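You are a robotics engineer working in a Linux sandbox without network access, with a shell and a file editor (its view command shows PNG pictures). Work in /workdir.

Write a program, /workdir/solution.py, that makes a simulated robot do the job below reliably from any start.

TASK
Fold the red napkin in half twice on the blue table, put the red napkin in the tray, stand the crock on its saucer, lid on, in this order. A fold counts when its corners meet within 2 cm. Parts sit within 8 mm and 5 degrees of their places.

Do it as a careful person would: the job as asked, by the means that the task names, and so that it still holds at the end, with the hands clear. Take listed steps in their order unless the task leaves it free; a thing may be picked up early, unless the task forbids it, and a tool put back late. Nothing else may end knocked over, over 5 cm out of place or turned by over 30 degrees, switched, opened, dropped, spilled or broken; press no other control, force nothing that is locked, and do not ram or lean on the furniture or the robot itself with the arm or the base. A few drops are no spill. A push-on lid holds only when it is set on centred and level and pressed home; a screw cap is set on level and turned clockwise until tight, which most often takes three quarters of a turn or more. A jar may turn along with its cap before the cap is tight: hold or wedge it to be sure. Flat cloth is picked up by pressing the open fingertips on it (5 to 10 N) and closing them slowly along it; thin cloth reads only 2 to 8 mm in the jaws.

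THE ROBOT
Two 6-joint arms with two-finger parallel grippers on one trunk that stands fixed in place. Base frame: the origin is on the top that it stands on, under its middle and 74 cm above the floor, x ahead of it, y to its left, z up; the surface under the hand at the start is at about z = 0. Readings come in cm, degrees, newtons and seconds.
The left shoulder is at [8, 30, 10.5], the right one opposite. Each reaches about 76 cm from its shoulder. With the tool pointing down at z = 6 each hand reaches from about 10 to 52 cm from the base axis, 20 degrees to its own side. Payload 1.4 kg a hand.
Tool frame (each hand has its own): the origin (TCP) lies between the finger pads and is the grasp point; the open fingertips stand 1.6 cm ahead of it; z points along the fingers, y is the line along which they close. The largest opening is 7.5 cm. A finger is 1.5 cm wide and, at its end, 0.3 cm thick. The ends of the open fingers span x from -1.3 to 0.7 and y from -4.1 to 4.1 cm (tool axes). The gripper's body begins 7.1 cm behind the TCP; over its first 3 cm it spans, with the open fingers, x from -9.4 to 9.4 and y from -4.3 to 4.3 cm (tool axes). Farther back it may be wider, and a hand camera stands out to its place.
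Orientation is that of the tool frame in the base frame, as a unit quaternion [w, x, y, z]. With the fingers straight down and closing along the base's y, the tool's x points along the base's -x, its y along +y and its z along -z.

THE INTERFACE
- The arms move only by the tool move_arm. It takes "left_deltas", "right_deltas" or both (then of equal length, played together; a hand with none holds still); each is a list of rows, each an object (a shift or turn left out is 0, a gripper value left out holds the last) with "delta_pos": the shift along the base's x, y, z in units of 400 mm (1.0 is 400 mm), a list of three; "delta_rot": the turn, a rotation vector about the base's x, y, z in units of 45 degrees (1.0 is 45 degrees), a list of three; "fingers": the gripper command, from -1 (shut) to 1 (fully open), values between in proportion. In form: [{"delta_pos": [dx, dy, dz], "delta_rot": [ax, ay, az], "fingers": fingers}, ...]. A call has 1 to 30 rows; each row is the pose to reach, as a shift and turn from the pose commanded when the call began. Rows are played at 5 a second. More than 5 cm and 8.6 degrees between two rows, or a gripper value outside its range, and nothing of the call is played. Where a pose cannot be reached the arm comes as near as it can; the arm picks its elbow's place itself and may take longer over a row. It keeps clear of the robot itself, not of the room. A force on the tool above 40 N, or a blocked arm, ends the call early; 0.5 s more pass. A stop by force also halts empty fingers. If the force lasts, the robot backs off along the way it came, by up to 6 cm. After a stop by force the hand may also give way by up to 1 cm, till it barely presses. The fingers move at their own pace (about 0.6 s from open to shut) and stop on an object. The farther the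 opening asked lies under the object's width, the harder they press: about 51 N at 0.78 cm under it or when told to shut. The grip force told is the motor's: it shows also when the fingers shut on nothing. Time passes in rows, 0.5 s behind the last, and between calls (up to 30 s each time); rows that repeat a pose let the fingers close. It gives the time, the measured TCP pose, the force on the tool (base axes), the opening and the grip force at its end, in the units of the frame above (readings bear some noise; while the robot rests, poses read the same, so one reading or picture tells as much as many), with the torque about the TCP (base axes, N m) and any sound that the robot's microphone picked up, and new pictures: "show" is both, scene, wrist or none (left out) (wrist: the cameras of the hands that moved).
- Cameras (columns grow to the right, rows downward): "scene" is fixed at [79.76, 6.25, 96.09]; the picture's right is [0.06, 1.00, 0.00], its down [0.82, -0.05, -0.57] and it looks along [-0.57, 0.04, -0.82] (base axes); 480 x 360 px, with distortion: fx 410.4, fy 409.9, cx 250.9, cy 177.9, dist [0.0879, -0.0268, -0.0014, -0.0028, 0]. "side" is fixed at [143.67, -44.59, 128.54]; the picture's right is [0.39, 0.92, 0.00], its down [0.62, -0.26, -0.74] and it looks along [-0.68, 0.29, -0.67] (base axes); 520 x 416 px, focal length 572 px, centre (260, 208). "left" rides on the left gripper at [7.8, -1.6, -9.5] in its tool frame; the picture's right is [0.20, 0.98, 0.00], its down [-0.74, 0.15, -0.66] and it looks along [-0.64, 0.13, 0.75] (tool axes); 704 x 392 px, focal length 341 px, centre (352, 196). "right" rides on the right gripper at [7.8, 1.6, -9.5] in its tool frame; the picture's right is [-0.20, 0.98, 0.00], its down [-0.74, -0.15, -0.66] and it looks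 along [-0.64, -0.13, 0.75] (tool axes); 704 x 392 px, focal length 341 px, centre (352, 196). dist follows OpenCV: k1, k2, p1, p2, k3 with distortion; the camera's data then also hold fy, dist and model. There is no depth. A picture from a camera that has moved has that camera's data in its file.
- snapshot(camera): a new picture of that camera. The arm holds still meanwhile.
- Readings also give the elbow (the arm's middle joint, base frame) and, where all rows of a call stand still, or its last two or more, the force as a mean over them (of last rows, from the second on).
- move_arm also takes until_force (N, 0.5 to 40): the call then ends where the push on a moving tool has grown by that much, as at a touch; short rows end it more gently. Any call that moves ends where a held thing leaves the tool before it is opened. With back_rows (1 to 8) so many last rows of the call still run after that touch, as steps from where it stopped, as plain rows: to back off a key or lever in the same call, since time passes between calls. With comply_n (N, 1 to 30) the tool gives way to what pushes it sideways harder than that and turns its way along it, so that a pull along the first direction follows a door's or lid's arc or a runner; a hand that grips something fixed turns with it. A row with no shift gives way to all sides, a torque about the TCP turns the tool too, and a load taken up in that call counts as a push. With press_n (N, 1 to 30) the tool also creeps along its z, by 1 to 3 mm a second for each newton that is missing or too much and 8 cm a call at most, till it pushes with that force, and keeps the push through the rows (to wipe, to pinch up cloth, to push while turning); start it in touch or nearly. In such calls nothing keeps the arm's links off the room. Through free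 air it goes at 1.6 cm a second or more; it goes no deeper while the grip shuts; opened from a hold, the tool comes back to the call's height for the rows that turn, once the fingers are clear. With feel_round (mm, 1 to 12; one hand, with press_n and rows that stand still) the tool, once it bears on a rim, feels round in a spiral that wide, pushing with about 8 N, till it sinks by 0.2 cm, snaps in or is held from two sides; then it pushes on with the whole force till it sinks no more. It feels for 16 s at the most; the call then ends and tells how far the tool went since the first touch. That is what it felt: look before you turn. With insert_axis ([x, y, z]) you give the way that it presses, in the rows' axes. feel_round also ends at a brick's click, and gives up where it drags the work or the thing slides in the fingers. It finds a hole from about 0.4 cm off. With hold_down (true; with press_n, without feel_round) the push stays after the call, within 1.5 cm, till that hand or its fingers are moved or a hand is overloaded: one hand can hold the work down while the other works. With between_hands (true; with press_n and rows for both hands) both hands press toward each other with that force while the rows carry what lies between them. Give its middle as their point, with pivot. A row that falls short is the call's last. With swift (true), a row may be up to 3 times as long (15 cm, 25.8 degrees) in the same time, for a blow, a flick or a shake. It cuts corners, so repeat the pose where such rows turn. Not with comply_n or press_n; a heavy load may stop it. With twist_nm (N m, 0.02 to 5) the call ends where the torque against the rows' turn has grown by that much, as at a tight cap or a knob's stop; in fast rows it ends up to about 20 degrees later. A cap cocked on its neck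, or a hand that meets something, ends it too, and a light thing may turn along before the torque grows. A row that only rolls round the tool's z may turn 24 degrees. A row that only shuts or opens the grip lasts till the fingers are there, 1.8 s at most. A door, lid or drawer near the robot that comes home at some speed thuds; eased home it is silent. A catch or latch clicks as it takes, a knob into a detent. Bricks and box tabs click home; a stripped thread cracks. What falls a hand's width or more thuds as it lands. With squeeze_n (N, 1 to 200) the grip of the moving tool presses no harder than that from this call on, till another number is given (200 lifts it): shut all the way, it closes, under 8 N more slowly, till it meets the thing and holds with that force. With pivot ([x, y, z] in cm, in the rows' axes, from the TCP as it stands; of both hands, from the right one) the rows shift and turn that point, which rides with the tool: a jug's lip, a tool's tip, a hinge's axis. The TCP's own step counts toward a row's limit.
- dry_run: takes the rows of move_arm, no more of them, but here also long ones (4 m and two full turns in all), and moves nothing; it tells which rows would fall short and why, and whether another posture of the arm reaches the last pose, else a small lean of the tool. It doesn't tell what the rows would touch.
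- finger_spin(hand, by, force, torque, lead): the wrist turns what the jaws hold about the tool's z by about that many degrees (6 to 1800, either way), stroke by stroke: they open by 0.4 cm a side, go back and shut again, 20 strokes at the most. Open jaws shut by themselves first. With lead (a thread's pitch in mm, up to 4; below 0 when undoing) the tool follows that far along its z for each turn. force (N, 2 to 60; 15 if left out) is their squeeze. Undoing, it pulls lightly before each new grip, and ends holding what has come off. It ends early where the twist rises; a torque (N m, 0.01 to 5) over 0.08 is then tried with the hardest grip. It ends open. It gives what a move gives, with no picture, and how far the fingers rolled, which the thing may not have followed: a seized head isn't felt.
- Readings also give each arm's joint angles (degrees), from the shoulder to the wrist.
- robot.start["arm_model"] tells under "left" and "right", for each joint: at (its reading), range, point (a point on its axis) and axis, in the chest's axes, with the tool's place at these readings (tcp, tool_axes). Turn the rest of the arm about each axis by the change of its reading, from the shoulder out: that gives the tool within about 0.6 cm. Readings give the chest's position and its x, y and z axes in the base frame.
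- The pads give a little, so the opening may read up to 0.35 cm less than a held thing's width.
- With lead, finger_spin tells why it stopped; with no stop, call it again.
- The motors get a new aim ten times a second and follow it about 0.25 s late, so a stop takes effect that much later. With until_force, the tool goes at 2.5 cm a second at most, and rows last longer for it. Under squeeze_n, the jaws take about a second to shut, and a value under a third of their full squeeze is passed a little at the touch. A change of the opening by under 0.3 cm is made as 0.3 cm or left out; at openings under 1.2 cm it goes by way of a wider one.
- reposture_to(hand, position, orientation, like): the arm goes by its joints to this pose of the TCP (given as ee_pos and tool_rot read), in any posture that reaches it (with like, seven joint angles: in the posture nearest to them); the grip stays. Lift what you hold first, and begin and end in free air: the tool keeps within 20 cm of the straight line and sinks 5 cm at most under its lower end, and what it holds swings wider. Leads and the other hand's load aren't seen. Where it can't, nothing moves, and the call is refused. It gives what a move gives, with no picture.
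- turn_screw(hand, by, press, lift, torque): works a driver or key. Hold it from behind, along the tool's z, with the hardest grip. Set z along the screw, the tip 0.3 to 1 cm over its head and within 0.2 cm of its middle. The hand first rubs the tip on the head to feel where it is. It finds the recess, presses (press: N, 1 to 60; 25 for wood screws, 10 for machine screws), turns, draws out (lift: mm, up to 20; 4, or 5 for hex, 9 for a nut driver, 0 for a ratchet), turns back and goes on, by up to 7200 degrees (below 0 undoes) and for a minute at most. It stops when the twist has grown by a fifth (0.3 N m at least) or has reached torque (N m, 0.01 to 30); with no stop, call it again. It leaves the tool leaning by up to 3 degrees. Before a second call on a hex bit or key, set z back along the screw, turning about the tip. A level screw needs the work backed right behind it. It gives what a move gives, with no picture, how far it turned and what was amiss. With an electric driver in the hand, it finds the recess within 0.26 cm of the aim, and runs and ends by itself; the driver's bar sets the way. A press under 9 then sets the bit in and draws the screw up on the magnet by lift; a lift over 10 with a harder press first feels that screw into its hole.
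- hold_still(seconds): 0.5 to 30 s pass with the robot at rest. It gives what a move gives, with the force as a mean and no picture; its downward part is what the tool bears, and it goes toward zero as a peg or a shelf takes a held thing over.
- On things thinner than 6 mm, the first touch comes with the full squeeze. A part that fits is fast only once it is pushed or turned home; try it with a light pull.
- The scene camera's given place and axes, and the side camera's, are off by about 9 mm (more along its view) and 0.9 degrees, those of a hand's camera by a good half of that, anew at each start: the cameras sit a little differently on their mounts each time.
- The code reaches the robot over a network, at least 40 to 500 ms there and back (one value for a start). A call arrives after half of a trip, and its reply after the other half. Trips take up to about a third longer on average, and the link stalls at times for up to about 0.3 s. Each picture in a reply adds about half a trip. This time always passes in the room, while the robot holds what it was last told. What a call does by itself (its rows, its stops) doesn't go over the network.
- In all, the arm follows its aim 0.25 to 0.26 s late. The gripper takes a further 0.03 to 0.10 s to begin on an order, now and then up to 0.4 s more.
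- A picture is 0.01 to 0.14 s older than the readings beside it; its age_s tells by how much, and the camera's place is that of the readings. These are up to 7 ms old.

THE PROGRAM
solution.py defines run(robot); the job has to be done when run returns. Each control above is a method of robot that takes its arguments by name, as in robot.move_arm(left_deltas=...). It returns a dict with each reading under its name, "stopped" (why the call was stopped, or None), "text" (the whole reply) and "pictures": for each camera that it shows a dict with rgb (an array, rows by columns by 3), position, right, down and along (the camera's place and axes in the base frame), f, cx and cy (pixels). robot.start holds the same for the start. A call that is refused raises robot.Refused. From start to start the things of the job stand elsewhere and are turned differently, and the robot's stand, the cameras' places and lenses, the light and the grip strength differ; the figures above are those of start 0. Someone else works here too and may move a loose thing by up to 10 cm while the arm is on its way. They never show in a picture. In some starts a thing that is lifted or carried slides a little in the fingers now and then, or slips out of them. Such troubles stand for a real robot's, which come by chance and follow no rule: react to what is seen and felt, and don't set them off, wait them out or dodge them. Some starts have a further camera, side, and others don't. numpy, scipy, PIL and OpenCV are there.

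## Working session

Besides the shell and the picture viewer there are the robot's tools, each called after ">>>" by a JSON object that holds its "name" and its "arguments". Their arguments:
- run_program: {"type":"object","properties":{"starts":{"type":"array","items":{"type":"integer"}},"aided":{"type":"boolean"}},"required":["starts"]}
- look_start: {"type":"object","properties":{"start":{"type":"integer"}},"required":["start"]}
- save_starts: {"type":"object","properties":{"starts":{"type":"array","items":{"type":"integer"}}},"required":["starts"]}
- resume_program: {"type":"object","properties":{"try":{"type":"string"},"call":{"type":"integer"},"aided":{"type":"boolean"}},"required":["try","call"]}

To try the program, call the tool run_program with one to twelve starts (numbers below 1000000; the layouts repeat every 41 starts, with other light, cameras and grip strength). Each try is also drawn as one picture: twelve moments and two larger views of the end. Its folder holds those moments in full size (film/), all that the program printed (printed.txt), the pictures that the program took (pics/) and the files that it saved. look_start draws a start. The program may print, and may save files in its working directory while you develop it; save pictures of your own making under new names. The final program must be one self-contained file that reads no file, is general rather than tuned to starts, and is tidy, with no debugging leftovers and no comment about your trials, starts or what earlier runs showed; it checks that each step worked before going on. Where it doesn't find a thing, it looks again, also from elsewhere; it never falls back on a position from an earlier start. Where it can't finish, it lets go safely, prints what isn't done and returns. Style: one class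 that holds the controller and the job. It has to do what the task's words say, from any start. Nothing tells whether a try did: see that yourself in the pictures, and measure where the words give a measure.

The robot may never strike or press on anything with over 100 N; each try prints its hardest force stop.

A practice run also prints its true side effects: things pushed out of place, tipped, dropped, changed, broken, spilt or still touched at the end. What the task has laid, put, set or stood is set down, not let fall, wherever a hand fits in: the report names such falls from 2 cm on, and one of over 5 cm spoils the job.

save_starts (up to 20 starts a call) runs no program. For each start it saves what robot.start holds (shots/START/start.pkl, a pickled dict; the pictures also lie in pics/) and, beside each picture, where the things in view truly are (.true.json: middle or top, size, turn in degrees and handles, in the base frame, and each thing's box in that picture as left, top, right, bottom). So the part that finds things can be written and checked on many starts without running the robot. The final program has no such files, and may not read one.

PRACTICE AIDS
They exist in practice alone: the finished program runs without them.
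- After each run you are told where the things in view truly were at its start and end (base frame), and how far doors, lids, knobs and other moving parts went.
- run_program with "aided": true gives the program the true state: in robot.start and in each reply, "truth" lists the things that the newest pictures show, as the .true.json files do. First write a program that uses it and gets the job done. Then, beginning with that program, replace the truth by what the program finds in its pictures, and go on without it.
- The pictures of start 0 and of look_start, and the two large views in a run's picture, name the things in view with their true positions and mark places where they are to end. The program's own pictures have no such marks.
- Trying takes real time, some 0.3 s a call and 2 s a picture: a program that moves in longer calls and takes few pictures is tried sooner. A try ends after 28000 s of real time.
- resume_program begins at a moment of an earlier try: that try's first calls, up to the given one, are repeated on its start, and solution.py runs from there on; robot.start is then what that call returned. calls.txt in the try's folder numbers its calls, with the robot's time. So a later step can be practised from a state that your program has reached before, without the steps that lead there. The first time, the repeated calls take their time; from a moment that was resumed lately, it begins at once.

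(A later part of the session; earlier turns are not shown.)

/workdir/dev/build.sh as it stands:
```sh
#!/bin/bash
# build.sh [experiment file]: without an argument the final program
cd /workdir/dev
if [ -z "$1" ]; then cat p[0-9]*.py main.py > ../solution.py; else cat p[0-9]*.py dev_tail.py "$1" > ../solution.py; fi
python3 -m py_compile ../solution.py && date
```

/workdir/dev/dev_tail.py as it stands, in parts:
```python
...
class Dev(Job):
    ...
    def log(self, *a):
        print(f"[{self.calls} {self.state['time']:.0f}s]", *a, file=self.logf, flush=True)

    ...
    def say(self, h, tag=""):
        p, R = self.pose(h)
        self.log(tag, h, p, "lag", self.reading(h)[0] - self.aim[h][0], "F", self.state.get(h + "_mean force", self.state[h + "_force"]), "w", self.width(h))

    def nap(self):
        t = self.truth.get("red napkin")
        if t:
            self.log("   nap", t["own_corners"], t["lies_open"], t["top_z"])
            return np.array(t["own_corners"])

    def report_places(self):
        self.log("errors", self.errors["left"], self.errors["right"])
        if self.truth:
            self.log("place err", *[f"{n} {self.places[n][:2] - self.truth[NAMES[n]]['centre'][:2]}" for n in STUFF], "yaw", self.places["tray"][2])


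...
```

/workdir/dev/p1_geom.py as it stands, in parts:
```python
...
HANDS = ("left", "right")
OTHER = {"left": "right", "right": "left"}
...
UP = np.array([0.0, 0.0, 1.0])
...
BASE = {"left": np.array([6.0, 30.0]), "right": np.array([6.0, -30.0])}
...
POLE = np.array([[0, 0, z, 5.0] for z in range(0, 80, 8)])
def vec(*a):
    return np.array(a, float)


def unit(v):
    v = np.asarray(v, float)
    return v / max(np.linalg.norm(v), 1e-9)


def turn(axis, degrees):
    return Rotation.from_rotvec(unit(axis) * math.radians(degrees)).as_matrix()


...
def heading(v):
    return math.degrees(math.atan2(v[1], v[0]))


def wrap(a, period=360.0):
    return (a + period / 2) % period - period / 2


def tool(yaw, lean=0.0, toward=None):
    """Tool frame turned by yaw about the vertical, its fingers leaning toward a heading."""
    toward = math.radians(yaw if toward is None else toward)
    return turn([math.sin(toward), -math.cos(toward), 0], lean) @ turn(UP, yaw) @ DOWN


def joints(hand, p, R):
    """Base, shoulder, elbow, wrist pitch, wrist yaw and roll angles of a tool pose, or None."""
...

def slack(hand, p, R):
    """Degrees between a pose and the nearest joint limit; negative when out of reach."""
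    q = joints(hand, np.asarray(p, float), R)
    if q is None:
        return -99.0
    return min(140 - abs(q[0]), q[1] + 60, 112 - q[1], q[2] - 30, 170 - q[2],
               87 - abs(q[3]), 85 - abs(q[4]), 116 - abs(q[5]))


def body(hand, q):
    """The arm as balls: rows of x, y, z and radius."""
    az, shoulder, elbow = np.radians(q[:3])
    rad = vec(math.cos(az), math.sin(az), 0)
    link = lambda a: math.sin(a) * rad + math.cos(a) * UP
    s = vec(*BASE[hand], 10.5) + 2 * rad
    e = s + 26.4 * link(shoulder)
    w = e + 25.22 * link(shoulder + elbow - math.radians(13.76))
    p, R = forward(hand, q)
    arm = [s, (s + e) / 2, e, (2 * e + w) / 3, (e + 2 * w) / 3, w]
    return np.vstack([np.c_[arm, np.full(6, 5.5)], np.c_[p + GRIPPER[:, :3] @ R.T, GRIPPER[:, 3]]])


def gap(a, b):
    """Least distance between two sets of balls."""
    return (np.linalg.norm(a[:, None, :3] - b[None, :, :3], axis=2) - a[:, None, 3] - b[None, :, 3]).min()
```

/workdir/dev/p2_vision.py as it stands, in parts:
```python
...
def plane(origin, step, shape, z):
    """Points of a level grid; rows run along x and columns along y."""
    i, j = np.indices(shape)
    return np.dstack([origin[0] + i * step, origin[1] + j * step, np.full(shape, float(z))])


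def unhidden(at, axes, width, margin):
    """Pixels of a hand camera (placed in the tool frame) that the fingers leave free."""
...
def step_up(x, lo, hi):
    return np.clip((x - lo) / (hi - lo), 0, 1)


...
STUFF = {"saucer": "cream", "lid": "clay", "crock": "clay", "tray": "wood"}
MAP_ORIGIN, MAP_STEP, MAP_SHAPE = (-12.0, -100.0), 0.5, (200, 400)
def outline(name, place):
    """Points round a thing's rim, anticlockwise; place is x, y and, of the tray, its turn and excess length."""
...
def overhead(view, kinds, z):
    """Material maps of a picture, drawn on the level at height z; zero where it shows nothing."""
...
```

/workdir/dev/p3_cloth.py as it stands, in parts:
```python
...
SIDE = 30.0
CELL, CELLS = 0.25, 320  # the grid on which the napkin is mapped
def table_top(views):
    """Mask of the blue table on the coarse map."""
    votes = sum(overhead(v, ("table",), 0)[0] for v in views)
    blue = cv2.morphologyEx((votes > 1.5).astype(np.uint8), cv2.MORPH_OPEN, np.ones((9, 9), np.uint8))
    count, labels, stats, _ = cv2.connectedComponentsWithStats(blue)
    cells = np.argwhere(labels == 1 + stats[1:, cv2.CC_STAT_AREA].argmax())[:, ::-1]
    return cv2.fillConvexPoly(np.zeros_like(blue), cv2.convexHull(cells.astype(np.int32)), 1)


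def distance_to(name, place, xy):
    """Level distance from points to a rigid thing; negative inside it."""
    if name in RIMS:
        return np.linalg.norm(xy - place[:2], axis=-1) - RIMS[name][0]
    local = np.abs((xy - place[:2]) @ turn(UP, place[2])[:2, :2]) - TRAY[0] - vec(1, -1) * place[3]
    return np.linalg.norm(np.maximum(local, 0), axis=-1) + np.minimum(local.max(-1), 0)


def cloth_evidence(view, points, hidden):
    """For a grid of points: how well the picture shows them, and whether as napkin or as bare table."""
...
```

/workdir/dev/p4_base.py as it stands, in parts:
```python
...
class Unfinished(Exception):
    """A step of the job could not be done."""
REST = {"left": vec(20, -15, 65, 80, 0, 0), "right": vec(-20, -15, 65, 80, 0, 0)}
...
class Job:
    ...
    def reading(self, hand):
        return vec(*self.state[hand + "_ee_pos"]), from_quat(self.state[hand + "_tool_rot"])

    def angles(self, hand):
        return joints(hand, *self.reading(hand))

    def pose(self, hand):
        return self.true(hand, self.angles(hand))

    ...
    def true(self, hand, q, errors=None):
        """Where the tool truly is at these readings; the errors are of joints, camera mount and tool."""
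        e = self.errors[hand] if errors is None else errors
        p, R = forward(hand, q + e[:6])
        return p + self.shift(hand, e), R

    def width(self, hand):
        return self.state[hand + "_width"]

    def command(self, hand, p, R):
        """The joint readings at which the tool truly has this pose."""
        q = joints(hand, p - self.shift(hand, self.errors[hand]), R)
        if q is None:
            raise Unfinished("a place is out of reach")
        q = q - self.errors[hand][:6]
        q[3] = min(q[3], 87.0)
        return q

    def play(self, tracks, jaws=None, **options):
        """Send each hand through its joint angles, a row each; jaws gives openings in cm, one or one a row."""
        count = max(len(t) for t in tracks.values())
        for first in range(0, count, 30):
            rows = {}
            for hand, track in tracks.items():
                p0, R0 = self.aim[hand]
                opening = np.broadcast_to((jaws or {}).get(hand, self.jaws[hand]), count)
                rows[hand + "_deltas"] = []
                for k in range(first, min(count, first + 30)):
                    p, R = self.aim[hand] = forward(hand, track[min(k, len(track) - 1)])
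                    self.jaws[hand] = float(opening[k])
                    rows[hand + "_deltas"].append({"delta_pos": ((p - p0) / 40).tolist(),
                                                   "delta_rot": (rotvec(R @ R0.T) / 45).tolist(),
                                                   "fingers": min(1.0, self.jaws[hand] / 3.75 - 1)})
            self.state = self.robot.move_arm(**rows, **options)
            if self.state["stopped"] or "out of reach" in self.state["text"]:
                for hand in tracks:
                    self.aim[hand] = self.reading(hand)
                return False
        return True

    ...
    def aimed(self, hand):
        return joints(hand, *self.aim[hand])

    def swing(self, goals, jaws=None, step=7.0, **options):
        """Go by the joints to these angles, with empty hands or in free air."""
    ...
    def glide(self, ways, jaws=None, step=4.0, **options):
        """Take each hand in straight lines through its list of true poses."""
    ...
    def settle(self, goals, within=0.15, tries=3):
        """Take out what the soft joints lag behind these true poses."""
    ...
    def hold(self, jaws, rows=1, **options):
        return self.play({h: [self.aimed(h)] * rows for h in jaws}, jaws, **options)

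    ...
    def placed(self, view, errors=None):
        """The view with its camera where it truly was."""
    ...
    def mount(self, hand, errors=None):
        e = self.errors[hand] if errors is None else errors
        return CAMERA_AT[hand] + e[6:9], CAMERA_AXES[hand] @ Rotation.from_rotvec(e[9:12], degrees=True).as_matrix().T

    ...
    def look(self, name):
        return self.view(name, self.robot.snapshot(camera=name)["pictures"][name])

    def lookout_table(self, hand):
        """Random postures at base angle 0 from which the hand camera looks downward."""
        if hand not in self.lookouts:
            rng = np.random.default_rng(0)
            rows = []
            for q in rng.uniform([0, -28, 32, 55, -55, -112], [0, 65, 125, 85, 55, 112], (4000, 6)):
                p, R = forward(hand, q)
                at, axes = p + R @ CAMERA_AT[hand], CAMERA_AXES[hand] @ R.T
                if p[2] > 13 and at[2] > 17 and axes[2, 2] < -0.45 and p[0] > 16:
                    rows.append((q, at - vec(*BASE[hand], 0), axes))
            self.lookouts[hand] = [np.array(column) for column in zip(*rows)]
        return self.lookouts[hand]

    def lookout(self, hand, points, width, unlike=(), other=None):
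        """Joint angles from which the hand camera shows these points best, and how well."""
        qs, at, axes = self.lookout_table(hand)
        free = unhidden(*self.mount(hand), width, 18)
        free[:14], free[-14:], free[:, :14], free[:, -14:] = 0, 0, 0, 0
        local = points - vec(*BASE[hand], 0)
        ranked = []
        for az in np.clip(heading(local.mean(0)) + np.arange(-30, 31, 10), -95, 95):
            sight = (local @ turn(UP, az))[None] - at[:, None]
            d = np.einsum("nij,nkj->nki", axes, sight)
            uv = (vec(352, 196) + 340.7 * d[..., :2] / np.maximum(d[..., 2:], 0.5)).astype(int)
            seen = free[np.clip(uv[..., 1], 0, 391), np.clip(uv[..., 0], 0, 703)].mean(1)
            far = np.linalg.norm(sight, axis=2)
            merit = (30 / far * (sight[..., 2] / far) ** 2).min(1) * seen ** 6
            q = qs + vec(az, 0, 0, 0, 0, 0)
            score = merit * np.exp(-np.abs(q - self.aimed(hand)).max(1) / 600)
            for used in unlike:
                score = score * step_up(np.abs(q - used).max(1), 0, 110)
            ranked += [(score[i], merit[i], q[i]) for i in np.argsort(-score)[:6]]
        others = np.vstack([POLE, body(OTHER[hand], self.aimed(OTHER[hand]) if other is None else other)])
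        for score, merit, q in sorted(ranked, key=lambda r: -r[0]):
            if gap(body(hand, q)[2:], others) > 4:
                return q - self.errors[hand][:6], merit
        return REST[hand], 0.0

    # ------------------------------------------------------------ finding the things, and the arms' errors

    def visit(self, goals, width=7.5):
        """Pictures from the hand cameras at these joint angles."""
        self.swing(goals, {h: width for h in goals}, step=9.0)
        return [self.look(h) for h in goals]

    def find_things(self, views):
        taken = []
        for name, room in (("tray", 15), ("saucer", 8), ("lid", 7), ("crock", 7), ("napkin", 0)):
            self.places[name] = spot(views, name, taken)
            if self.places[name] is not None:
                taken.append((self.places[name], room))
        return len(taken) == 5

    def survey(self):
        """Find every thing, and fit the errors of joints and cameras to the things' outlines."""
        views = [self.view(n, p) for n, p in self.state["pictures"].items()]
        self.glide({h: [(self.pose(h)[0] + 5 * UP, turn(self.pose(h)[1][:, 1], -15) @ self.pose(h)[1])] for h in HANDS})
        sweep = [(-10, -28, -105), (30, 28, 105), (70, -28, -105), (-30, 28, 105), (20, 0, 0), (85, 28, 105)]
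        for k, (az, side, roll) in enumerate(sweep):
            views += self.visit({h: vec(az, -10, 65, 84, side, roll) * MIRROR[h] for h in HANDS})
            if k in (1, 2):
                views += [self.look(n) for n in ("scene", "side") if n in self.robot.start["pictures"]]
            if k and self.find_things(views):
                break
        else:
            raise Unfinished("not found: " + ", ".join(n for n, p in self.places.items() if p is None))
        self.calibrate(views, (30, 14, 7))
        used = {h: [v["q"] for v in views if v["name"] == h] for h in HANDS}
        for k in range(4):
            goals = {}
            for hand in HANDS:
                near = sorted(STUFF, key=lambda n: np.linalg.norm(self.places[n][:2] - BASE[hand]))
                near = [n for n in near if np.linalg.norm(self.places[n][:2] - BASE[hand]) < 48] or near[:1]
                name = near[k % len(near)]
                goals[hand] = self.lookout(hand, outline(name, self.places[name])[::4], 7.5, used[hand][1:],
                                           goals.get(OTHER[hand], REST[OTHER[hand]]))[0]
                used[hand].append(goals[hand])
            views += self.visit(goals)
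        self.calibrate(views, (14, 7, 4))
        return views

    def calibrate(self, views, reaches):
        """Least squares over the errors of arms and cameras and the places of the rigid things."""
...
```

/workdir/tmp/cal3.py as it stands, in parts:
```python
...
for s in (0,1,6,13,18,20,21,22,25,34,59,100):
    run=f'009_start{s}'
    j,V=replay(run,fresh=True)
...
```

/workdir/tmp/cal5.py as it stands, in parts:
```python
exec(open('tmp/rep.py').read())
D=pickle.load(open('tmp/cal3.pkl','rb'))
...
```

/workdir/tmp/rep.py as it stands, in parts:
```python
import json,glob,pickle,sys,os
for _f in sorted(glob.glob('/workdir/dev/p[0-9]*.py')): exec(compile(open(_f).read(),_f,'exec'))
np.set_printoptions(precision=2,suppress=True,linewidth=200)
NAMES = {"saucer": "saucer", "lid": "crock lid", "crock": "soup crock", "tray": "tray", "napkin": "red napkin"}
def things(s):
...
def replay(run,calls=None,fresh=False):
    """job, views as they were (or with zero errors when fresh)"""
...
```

View /workdir/tmp/m.png

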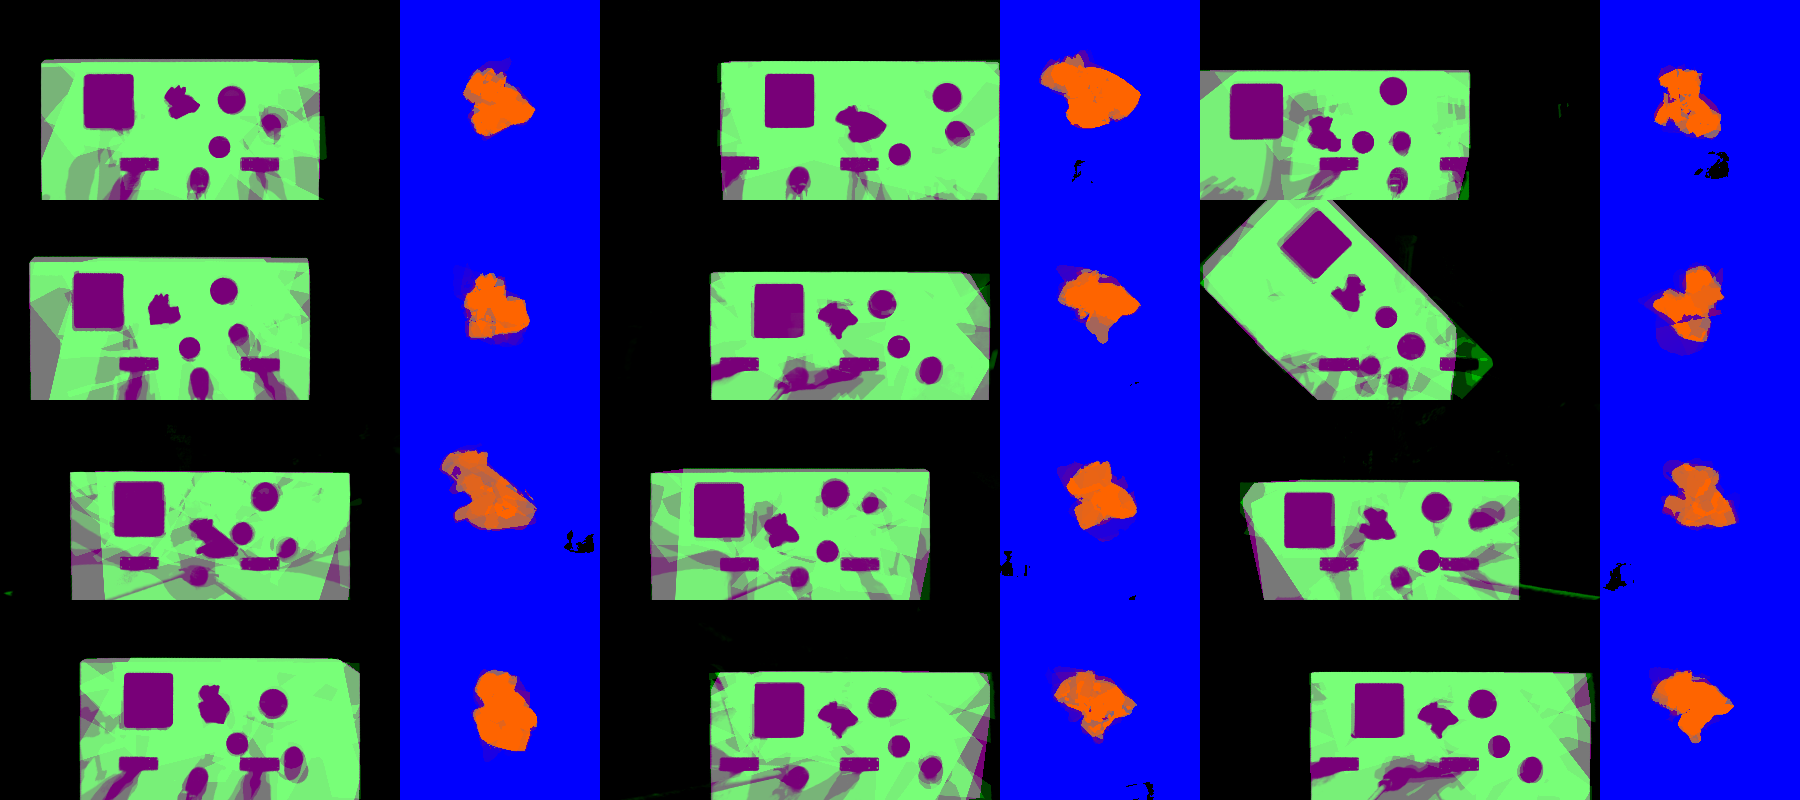

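```bash
cd /workdir; python3 - <<'E'
s=open('dev/p3_cloth.py').read()
s=s.replace('''    votes = sum(overhead(v, ("table",), 0)[0] for v in views)
    blue = cv2.morphologyEx((votes > 1.5).astype(np.uint8), cv2.MORPH_OPEN, np.ones((9, 9), np.uint8))
''','''    votes = sum(overhead(v, ("table",), 0)[0] * (1 if v["name"] in HANDS else 0.2) for v in views)
    blue = cv2.morphologyEx((votes > 0.9).astype(np.uint8), cv2.MORPH_OPEN, np.ones((9, 9), np.uint8))
''')
s+='''

class Silhouette:
    """The napkin as it lies, seen from above."""

    def __init__(self, middle):
        self.points = plane(middle[:2] - CELL * CELLS / 2, CELL, (CELLS, CELLS), 0.3)
        self.xy = self.points[..., :2]
        self.cloth, self.bare = np.zeros((2, CELLS, CELLS))
        self.mask = np.zeros((CELLS, CELLS), bool)

    def add(self, view, hidden):
        cloth, bare = cloth_evidence(view, self.points, hidden)
        self.cloth, self.bare = np.maximum(self.cloth, cloth), np.maximum(self.bare, bare)
        mask = cv2.morphologyEx((self.cloth > self.bare).astype(np.uint8), cv2.MORPH_CLOSE, np.ones((3, 3), np.uint8))
        mask = cv2.morphologyEx(ndimage.binary_fill_holes(mask).astype(np.uint8), cv2.MORPH_OPEN, np.ones((3, 3), np.uint8))
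        count, labels, stats, _ = cv2.connectedComponentsWithStats(cv2.dilate(mask, np.ones((7, 7), np.uint8)))
        if count > 1:
            self.mask = (labels == 1 + stats[1:, cv2.CC_STAT_AREA].argmax()) & (mask > 0)

    def area(self):
        return self.mask.sum() * CELL ** 2

    def cells(self):
        return self.xy[self.mask]

    def doubtful(self, quality):
        """Points along the outline that no picture has shown well."""
        edge = cv2.morphologyEx(self.mask.astype(np.uint8), cv2.MORPH_GRADIENT, np.ones((7, 7), np.uint8)) > 0
        return self.points[edge & (np.maximum(self.cloth, self.bare) < quality)]

    def inward(self, point, radius=4.0):
        """The way from a point of the outline into the cloth."""
        cells = self.cells()
        return unit(cells[np.linalg.norm(cells - point, axis=1) < radius].mean(0) - point)
'''
open('dev/p3_cloth.py','w').write(s)

s=open('dev/p4_base.py').read()
a=s.index('    def command(self'); b=s.index('    def play(self')
s=s[:a]+'''    def command(self, hand, p, R):
        """Joint readings that truly put the tool at p, turned as nearly to R as the arm reaches."""
        offsets = self.errors[hand][:6]
        p = p - self.shift(hand, self.errors[hand])
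        axis = np.cross(vec(*(p[:2] - BASE[hand]), 0), UP)
        for extra in sorted(np.arange(-50, 125, 1.5), key=abs):
            leaning = turn(axis, extra) @ R
            q = joints(hand, p, leaning)
            for _ in range(3):
                if q is not None and abs(q[5]) > 113:
                    leaning = turn(leaning[:, 2], math.copysign(112, q[5]) - q[5]) @ leaning
                    q = joints(hand, p, leaning)
            if q is not None and slack(q - offsets) > 0:
                return q - offsets
        raise Unfinished("a place is out of reach")

'''+s[b:]
a=s.index('    def lookout(self'); b=s.index('    # ------------------------------------------------------------ finding the things')
s=s[:a]+'''    def lookout(self, hand, points, width, unlike=(), other=None, above=13):
        """Joint angles from which the hand camera shows these points best."""
        qs, at, axes, height = self.lookout_table(hand)
        free = unhidden(*self.mount(hand), width, 18)
        free[:14], free[-14:], free[:, :14], free[:, -14:] = 0, 0, 0, 0
        local = points[::1 + len(points) // 24] - vec(*BASE[hand], 0)
        ranked = []
        for az in np.clip(heading(local.mean(0)) + np.arange(-30, 31, 10), -95, 95):
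            sight = (local @ turn(UP, az))[None] - at[:, None]
            d = sight @ axes.transpose(0, 2, 1)
            uv = (vec(352, 196) + 340.7 * d[..., :2] / np.maximum(d[..., 2:], 0.5)).astype(int)
            seen = free[np.clip(uv[..., 1], 0, 391), np.clip(uv[..., 0], 0, 703)]
            far = np.linalg.norm(sight, axis=2)
            merit = (seen * np.minimum(1, 30 / far) * (sight[..., 2] / far) ** 2).mean(1) * seen.mean(1) ** 2
            q = qs + vec(az, 0, 0, 0, 0, 0)
            score = merit * np.exp(-np.abs(q - self.aimed(hand)).max(1) / 400) * (height > above)
            for used in unlike:
                score = score * step_up(np.abs(q - used).max(1), 0, 110)
            ranked += [(score[i], q[i]) for i in np.argsort(-score)[:40]]
        others = np.vstack([POLE, body(OTHER[hand], self.aimed(OTHER[hand]) if other is None else other)])
        for score, q in sorted(ranked, key=lambda r: -r[0]):
            if all(gap(body(hand, on_way)[2:], others) > 4 for on_way in np.linspace(q, self.aimed(hand), 5)[:3]):
                return q - self.errors[hand][:6]
        return REST[hand]

'''+s[b:]
s=s.replace("rows.append((q, at - vec(*BASE[hand], 0), axes))","rows.append((q, at - vec(*BASE[hand], 0), axes, p[2]))")
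s=s.replace("goals.get(OTHER[hand], REST[OTHER[hand]]))[0]","goals.get(OTHER[hand], REST[OTHER[hand]]))")
s=s.replace("        self.calibrate(views, (14, 7, 4))\n        return views","        self.calibrate(views, (14, 7, 4))\n        self.top = table_top([self.placed(v) for v in views])")
s=s.replace("""            if self.state["stopped"] or "out of reach" in self.state["text"]:
                for hand in tracks:
                    self.aim[hand] = self.reading(hand)
                return False""","""            if self.state["stopped"] or "out of reach" in self.state["text"]:
                for hand in tracks:
                    self.aim[hand] = self.reading(hand)
                return False""")
open('dev/p4_base.py','w').write(s)

s=open('dev/p1_geom.py').read()
a=s.index('def slack('); b=s.index('def body(')
s=s[:a]+'''def slack(q):
    """Degrees between joint angles and their nearest limit."""
    return min(140 - abs(q[0]), q[1] + 35, 112 - q[1], q[2] - 30, 170 - q[2],
               87 - abs(q[3]), 85 - abs(q[4]), 117 - abs(q[5]))


'''+s[b:]
open('dev/p1_geom.py','w').write(s)
E
cat > dev/p5_spread.py <<'E'

    # ------------------------------------------------------------ handling cloth

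    def clearance(self, xy):
        """Level distance from points to the nearest rigid thing or part of the robot's stand."""
        gaps = [distance_to(n, self.places[n], xy) for n in STUFF] + [np.linalg.norm(xy, axis=-1) - 6]
        gaps += [np.linalg.norm(np.maximum(np.abs(xy - BASE[h]) - (4.5, 10), 0), axis=-1) for h in HANDS]
        return np.min(gaps, axis=0)

    def plan_zone(self):
        """Choose the square of the table on which to lay the napkin out."""
        xy = plane(MAP_ORIGIN, MAP_STEP, MAP_SHAPE, 0)[..., :2]
        room = np.minimum(self.clearance(xy), cv2.distanceTransform(self.top, cv2.DIST_L2, 3) * MAP_STEP + 1)
        room = np.where(self.top, room, -5).astype(np.float32)
        grid = (np.indices((87, 87)) - 43.0).transpose(1, 2, 0) * MAP_STEP
        best = (-np.inf,)
        for angle in range(-50, 51, 5):
            axes = turn(UP, angle)[:2, :2]
            score = np.minimum(cv2.erode(room, (np.abs(grid @ axes).max(2) <= SIDE / 2).astype(np.uint8)), 4)
            for hand, side in zip(HANDS, (1, -1)):
                near, far = (np.linalg.norm(xy + axes @ (u, 14 * side) - BASE[hand], axis=2) for u in (-14, 6))
                score = score - 0.05 * np.maximum(far - 42, 0) - 0.6 * np.maximum(np.maximum(near, far) - 60, 0)
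                score = score - 0.4 * np.maximum(17 - near, 0)
            best = max(best, (score.max() - abs(angle) / 50, *xy[np.unravel_index(score.argmax(), score.shape)], angle))
        self.middle, self.axes = vec(*best[1:3], 0), turn(UP, best[3])
        self.near = min(HANDS, key=lambda h: np.linalg.norm(self.middle[:2] - BASE[h]))
        self.far = OTHER[self.near]

    def at(self, ahead, aside, z, hand):
        """A point given from the middle of that square; aside counts toward this hand's side."""
        return self.middle + self.axes @ vec(ahead, aside if hand == "left" else -aside, z)

    def hidden(self, camera):
        """Balls of the arms that stand between a camera and the table."""
        return [ball for h in HANDS for ball in body(h, self.angles(h) + self.errors[h][:6])[:6 if h == camera else None]
                if h != camera or ball[2] < 15]

    def map_napkin(self, hands, guess, matters=None, above=13):
        """Picture the napkin with these free hands until its outline is known where it matters."""
        shape = Silhouette(self.middle)
        used = {h: [] for h in hands}
        wanted = guess
        for k in range(4):
            hand = hands[k % len(hands)]
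            used[hand].append(self.lookout(hand, wanted, 0.0, used[hand], above=above))
            shape.add(self.visit({hand: used[hand][-1]}, 0.0)[0], self.hidden(hand))
            if k == 0:
                shape.add(self.look("scene"), self.hidden("scene"))
            wanted = shape.doubtful(3.2) if shape.area() > 20 else guess
            if matters:
                wanted = wanted[matters(wanted[:, :2])]
            if len(wanted) < 40:
                break
        return shape

    def stance(self, hand, point, across, opening, other=None):
        """The tool's turn for a pinch at a point, closing as nearly along a direction as it can; or None."""
        others = np.vstack([POLE, body(OTHER[hand], self.aimed(OTHER[hand]) if other is None else other)])
        radial = heading(point - BASE[hand])
        options = []
        for yaw in wrap(heading(across) + 90 + np.arange(0, 360, 10) - radial):
            for lean in range(-20, 41, 5):
                R = tool(radial + yaw, lean)
                qs = [joints(hand, vec(*point, z) - 1.6 * R[:, 2], R) for z in (-1, 3)]
                if all(q is not None and slack(q - self.errors[hand][:6]) > 1 for q in qs):
                    fingers = point + np.outer((-1, 1), R[:2, 1]) * opening / 2
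                    cost = abs(wrap(radial + yaw - heading(across) - 90, 180)) / 20 + abs(lean) / 15 + abs(yaw) / 100
                    options.append((cost + 5 * max(0, 1.2 - self.clearance(fingers).min()), qs[0], R))
        for cost, q, R in sorted(options, key=lambda o: o[0]):
            balls = body(hand, q)
            crock = np.array([[*self.places["crock"], 2, 6.5], [*self.places["lid"], 0, 4.5]])
            if gap(balls[2:], others) > 1.5 and gap(balls[6:-1], crock) > 0.5:
                return R
        return None

    def nudge(self, shifts, jaws=None, rows=1):
        """Shift the hands' aims, keeping what settle() has made up for."""
        tracks = {}
        for hand, shift in shifts.items():
            p, R = self.true(hand, self.aimed(hand))
            tracks[hand] = [self.command(hand, p + shift * k / rows, R) for k in range(1, rows + 1)]
        return self.play(tracks, jaws)

    def tip(self, hand):
        p, R = self.pose(hand)
        return p + 1.6 * R[:, 2]

    def pinch(self, grips, opening, press=0.9):
        """Press the open fingertips on the cloth at each hand's point and turn, and shut them slowly."""
        above = lambda z: {h: (vec(*xy, z) - 1.6 * R[:, 2], R) for h, (xy, R) in grips.items()}
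        self.swing({h: self.command(h, *pose) for h, pose in above(10).items()}, {h: opening for h in grips})
        self.glide({h: [pose] for h, pose in above(1.5).items()}, step=3.0)
        self.settle(above(1.5), within=0.25, tries=2)
        self.nudge({h: -(self.tip(h)[2] + press) * UP for h in grips}, rows=2)
        self.pressed = {h: (self.tip(h), self.state[h + "_force"]) for h in grips}
        widths = np.r_[np.arange(opening - 0.6, 1.25, -0.6), 0, 0, 0]
        self.nudge({h: -0.1 * UP for h in grips}, {h: widths for h in grips}, len(widths))
        spots = {h: self.tip(h) for h in grips}
        self.nudge({h: (4 + press) * UP for h in grips}, rows=2)
        return spots

    def let_go(self, hands, opening=4.0):
        self.hold({h: opening for h in hands})
        self.glide({h: [(self.pose(h)[0] + max(3, 12 - self.pose(h)[0][2]) * UP, self.pose(h)[1])] for h in hands})

    def carry(self, ways, turns, step=4.0):
        """Take the fingertips through these points."""
        return self.glide({h: [(p - 1.6 * turns[h][:, 2], turns[h]) for p in way] for h, way in ways.items()}, step=step)

    def radial(self, hand, p, lean=15):
        return tool(heading(p[:2] - BASE[hand]), lean)

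    def take(self, hand, shape, point, inset, opening):
        """Pinch the napkin just inside a point of its outline; where it is held, or None."""
        inward = shape.inward(point)
        point = point + inset * inward
        R = self.stance(hand, point, self.closing(inward), opening)
        if R is None:
            return None
        spot = self.pinch({hand: (point, R)}, opening)[hand]
        return spot if self.width(hand) > 0.04 else None

    def closing(self, inward):
        return inward
E
cat > dev/x5.py <<'E'

def picture(j, shape, tag, marks=()):
    im = np.dstack([shape.mask * 200 + 30, np.clip(shape.cloth * 20, 0, 255), np.clip(shape.bare * 20, 0, 255)]).astype(np.uint8)
    im = cv2.resize(im, None, fx=1.5, fy=1.5)
    px = lambda p: tuple(int(x) for x in ((np.array(p[:2]) - shape.xy[0, 0]) / CELL * 1.5)[::-1])
    t = j.truth.get("red napkin")
    for c in t["own_corners"] if t else []:
        cv2.circle(im, px(c), 4, (255, 255, 0), 1)
    for m in marks:
        cv2.drawMarker(im, px(m), (255, 255, 255), cv2.MARKER_CROSS, 9)
    im = im[::-1, ::-1].copy()
    cv2.putText(im, f"{j.calls} {tag}", (4, 16), 0, 0.6, (255, 255, 255))
    cv2.imwrite(f"map_{j.calls:03d}.png", im[..., ::-1])


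def offs(j, h):
    C = np.array(j.truth["red napkin"]["own_corners"])
    d = np.linalg.norm(C - j.tip(h), axis=1)
    return f"{h} w {j.width(h)} corner {d.argmin()} at {d.min():.1f}"


def experiment(j):
    j.survey(); j.report_places(); j.plan_zone()
    N, F = j.near, j.far
    k = int(abs(j.truth["red napkin"]["centre"][0]) * 10) % 6
    inset, opening, cross = [(2.0, 4, 0), (2.0, 4, 1), (2.5, 5.5, 0), (2.5, 5.5, 1), (1.5, 5.5, 0), (3, 4, 1)][k]
    if cross:
        j.closing = lambda v: vec(-v[1], v[0])
    j.log("zone", j.middle, heading(j.axes[:, 0]), N, "pinch", inset, opening, cross)
    disc = lambda c, r: outline("saucer", c) * [r / 7, r / 7, 0] + vec(*c[:2], 0) * (1 - r / 7)

    def take(h, shape, point, tag):
        picture(j, shape, tag, [point])
        for attempt in range(2):
            s = j.take(h, shape, point, inset + attempt, opening + 1.5 * attempt)
            j.log("TAKE", tag, attempt, point, s, offs(j, h), getattr(j, "pressed", None))
            if s is not None:
                return s
        raise Unfinished("pinch")

    j.swing({F: REST[F]})
    shape = j.map_napkin([N], disc(j.places["napkin"], 10))
    c = shape.cells(); c = c[j.clearance(c) > 3]
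    take(N, shape, c[np.linalg.norm(c - shape.cells().mean(0), axis=1).argmax()], "heap")
    top, end = j.at(-2, 20, 44, F), j.at(-2, -15, 16, F)
    here = j.tip(N)
    j.carry({N: [vec(*(0.7 * here + 0.3 * j.middle)[:2], 25), j.at(0, 0, 46, F), top]}, {N: j.radial(N, top)})
    j.hold({N: 0}, 4); j.nap()
    j.carry({N: [end]}, {N: j.radial(N, end)}); j.nap()
    way = unit((top - end)[:2])
    shape = j.map_napkin([F], disc(j.at(-2, 5, 0, F), 9), lambda xy: (xy - end[:2]) @ way > 12, above=16)
    c = shape.cells()
    take(F, shape, c[(c @ way).argmax()], "tip")
    j.let_go([N], 7.5); j.swing({N: REST[N]})
    top, end = j.at(16, -8, 44, F), j.at(-14, 14, 1.5, F)
    here = j.tip(F)
    for far in range(16, -10, -2):
        top = j.at(far, -8 + (16 - far), 44, F)
        if np.linalg.norm(top[:2] - BASE[F]) < 62: break
    j.carry({F: [vec(*here[:2], 25), top + 2 * UP]}, {F: j.radial(F, top)})
    j.hold({F: 0}, 4); j.log(offs(j, F)); j.nap()
    j.carry({F: [top + (end - top) * [0.3, 0.3, 0.15], end]}, {F: j.radial(F, end)}); j.nap()
    axis = unit((top - end)[:2])
    for round_ in range(3):
        a = j.tip(F)[:2]
        shape = j.map_napkin([N], disc(a + 26 * unit((j.middle[:2] - a)), 13), lambda xy: abs(np.linalg.norm(xy - a, axis=1) - 28) < 6)
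        j.log("area", shape.area(), j.truth["red napkin"]["lies_open"])
        c = shape.cells() - a
        c = c[(np.linalg.norm(c, axis=1) < 29.5) & (np.linalg.norm(c, axis=1) > 20)]
        p = take(N, shape, a + c[np.abs(c @ [-axis[1], axis[0]]).argmax()], f"side{round_}")
        span = np.linalg.norm(p[:2] - a)
        pair = lambda u, z, s=span: {F: j.at(u, 14, z, F), N: j.at(u, 14 - s, z, F)}
        turns = {h: j.radial(h, pair(-5, 0)[h]) for h in HANDS}
        far = 20
        while np.linalg.norm(pair(far, 0)[F][:2] - BASE[F]) > 65: far -= 1
        mid = {h: j.tip(h) for h in HANDS}
        ways = [{h: vec(*(0.85 * mid[h] + 0.15 * mid[OTHER[h]])[:2], 18) for h in HANDS}, pair(5, 36, span - 5), pair(far, 36)]
        j.carry({h: [w[h] for w in ways] for h in HANDS}, turns)
        j.hold({h: 0 for h in HANDS}, 4)
        j.log("span", span, np.linalg.norm(j.tip(F) - j.tip(N)), offs(j, F), offs(j, N)); j.nap(); j.say(F); j.say(N); j.look("scene")
        ways = [pair(far - 3, 30), pair(far - 11, 25), pair(-14, 1.5)]
        j.carry({h: [w[h] for w in ways] for h in HANDS}, turns); j.nap()
        j.let_go([N]); j.nap()
        axis = j.axes[:2, 1]
        if j.truth["red napkin"]["lies_open"] > 0.9 and j.truth["red napkin"]["lies_open"] <= 1 or j.truth["red napkin"]["lies_open"] > 90:
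            break
    j.let_go([F]); j.nap()
    shape = j.map_napkin([N, F], disc(j.middle, 17)); picture(j, shape, "end")
    j.log("END area", shape.area(), j.truth["red napkin"]["lies_open"])
E
cat > tmp/t.py <<'E'
exec(open('tmp/rep.py').read())
import time
for s in (0,1,6,13,18,20,21,22,25,34):
    j,V=replay(f'009_start{s}',fresh=True); T=V[-1]['truth']
    j.find_things(V[:10]); j.calibrate(V[:10],(30,14,7));j.calibrate(V,(14,7,4))
    j.top=table_top([j.placed(v) for v in V]); t=time.time(); j.plan_zone(); t1=time.time()
    R=j.stance(j.far,j.at(-14,14,0,j.far)[:2],vec(1,1),4,REST[j.near]); t2=time.time()
    print(s,j.middle,heading(j.axes[:,0]),j.near,t1-t,t2-t1,None if R is None else R[:,2],T['red napkin']['lies_open'])
    for h in HANDS:
      for a in [(-2,20,44),(-2,-15,16),(16,14,36),(-14,14,3)]:
        p=j.at(*a,j.far if a[0]==-2 else h)
        if a[0]==-2 and h==j.far: continue
        try: j.command(h,p,j.radial(h,p))
        except Unfinished: print('   out',h,a)
E
python3 tmp/t.py; dev/build.sh x5.py
```

```text
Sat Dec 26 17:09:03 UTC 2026Traceback (most recent call last):
  File "/workdir/tmp/t.py", line 1, in <module>
    exec(open('tmp/rep.py').read())
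    ~~~~^^^^^^^^^^^^^^^^^^^^^^^^^^^
  File "<string>", line 2, in <module>
  File "/workdir/dev/p5_spread.py", line 4
    def clearance(self, xy):
IndentationError: unexpected indent
```

```bash
cd /workdir; python3 - <<'E'
s=open('tmp/rep.py').read()
s=s.replace("for _f in sorted(glob.glob('/workdir/dev/p[0-9]*.py')): exec(compile(open(_f).read(),_f,'exec'))","open('/workdir/tmp/all.py','w').write(''.join(open(_f).read() for _f in sorted(glob.glob('/workdir/dev/p[0-9]*.py')))); exec(compile(open('/workdir/tmp/all.py').read(),'/workdir/tmp/all.py','exec'))")
open('tmp/rep.py','w').write(s)
E
python3 tmp/t.py; dev/build.sh x5.py
```

```text
0 [36.5 11.5  0. ] 0.0 left 0.4415886402130127 0.05753898620605469 [ 0.  0. -1.] 0.18
1 [ 33.5 -26.5   0. ] 0.0 right 0.536738395690918 0.05724382400512695 [ 0.  0. -1.] 0.28
6 [32.5 37.5  0. ] -15.000000000000002 left 0.5286071300506592 0.025569677352905273 None 0.2
13 [39. 14.  0.] 0.0 left 0.5408635139465332 0.06768965721130371 [ 0.  0. -1.] 0.19
18 [ 36.5 -18.5   0. ] 0.0 right 0.5345125198364258 0.06251811981201172 [ 0.  0. -1.] 0.18
20 [29. 32.  0.] 0.0 left 0.5047721862792969 0.0448760986328125 [ 0.  0. -1.] 0.19
21 [36.   1.5  0. ] 0.0 left 0.5016782283782959 0.05533576011657715 [ 0.  0. -1.] 0.29
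22 [34.  8.  0.] 0.0 left 0.45933103561401367 0.05096030235290527 [ 0.  0. -1.] 0.18
25 [24.5  6.   0. ] 25.0 left 0.4349546432495117 0.053293704986572266 [ 0.  0. -1.] 0.2
34 [39.5 -6.5  0. ] 5.0 right 0.45978808403015137 0.05600857734680176 [ 0.  0. -1.] 0.23
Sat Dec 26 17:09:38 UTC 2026
```

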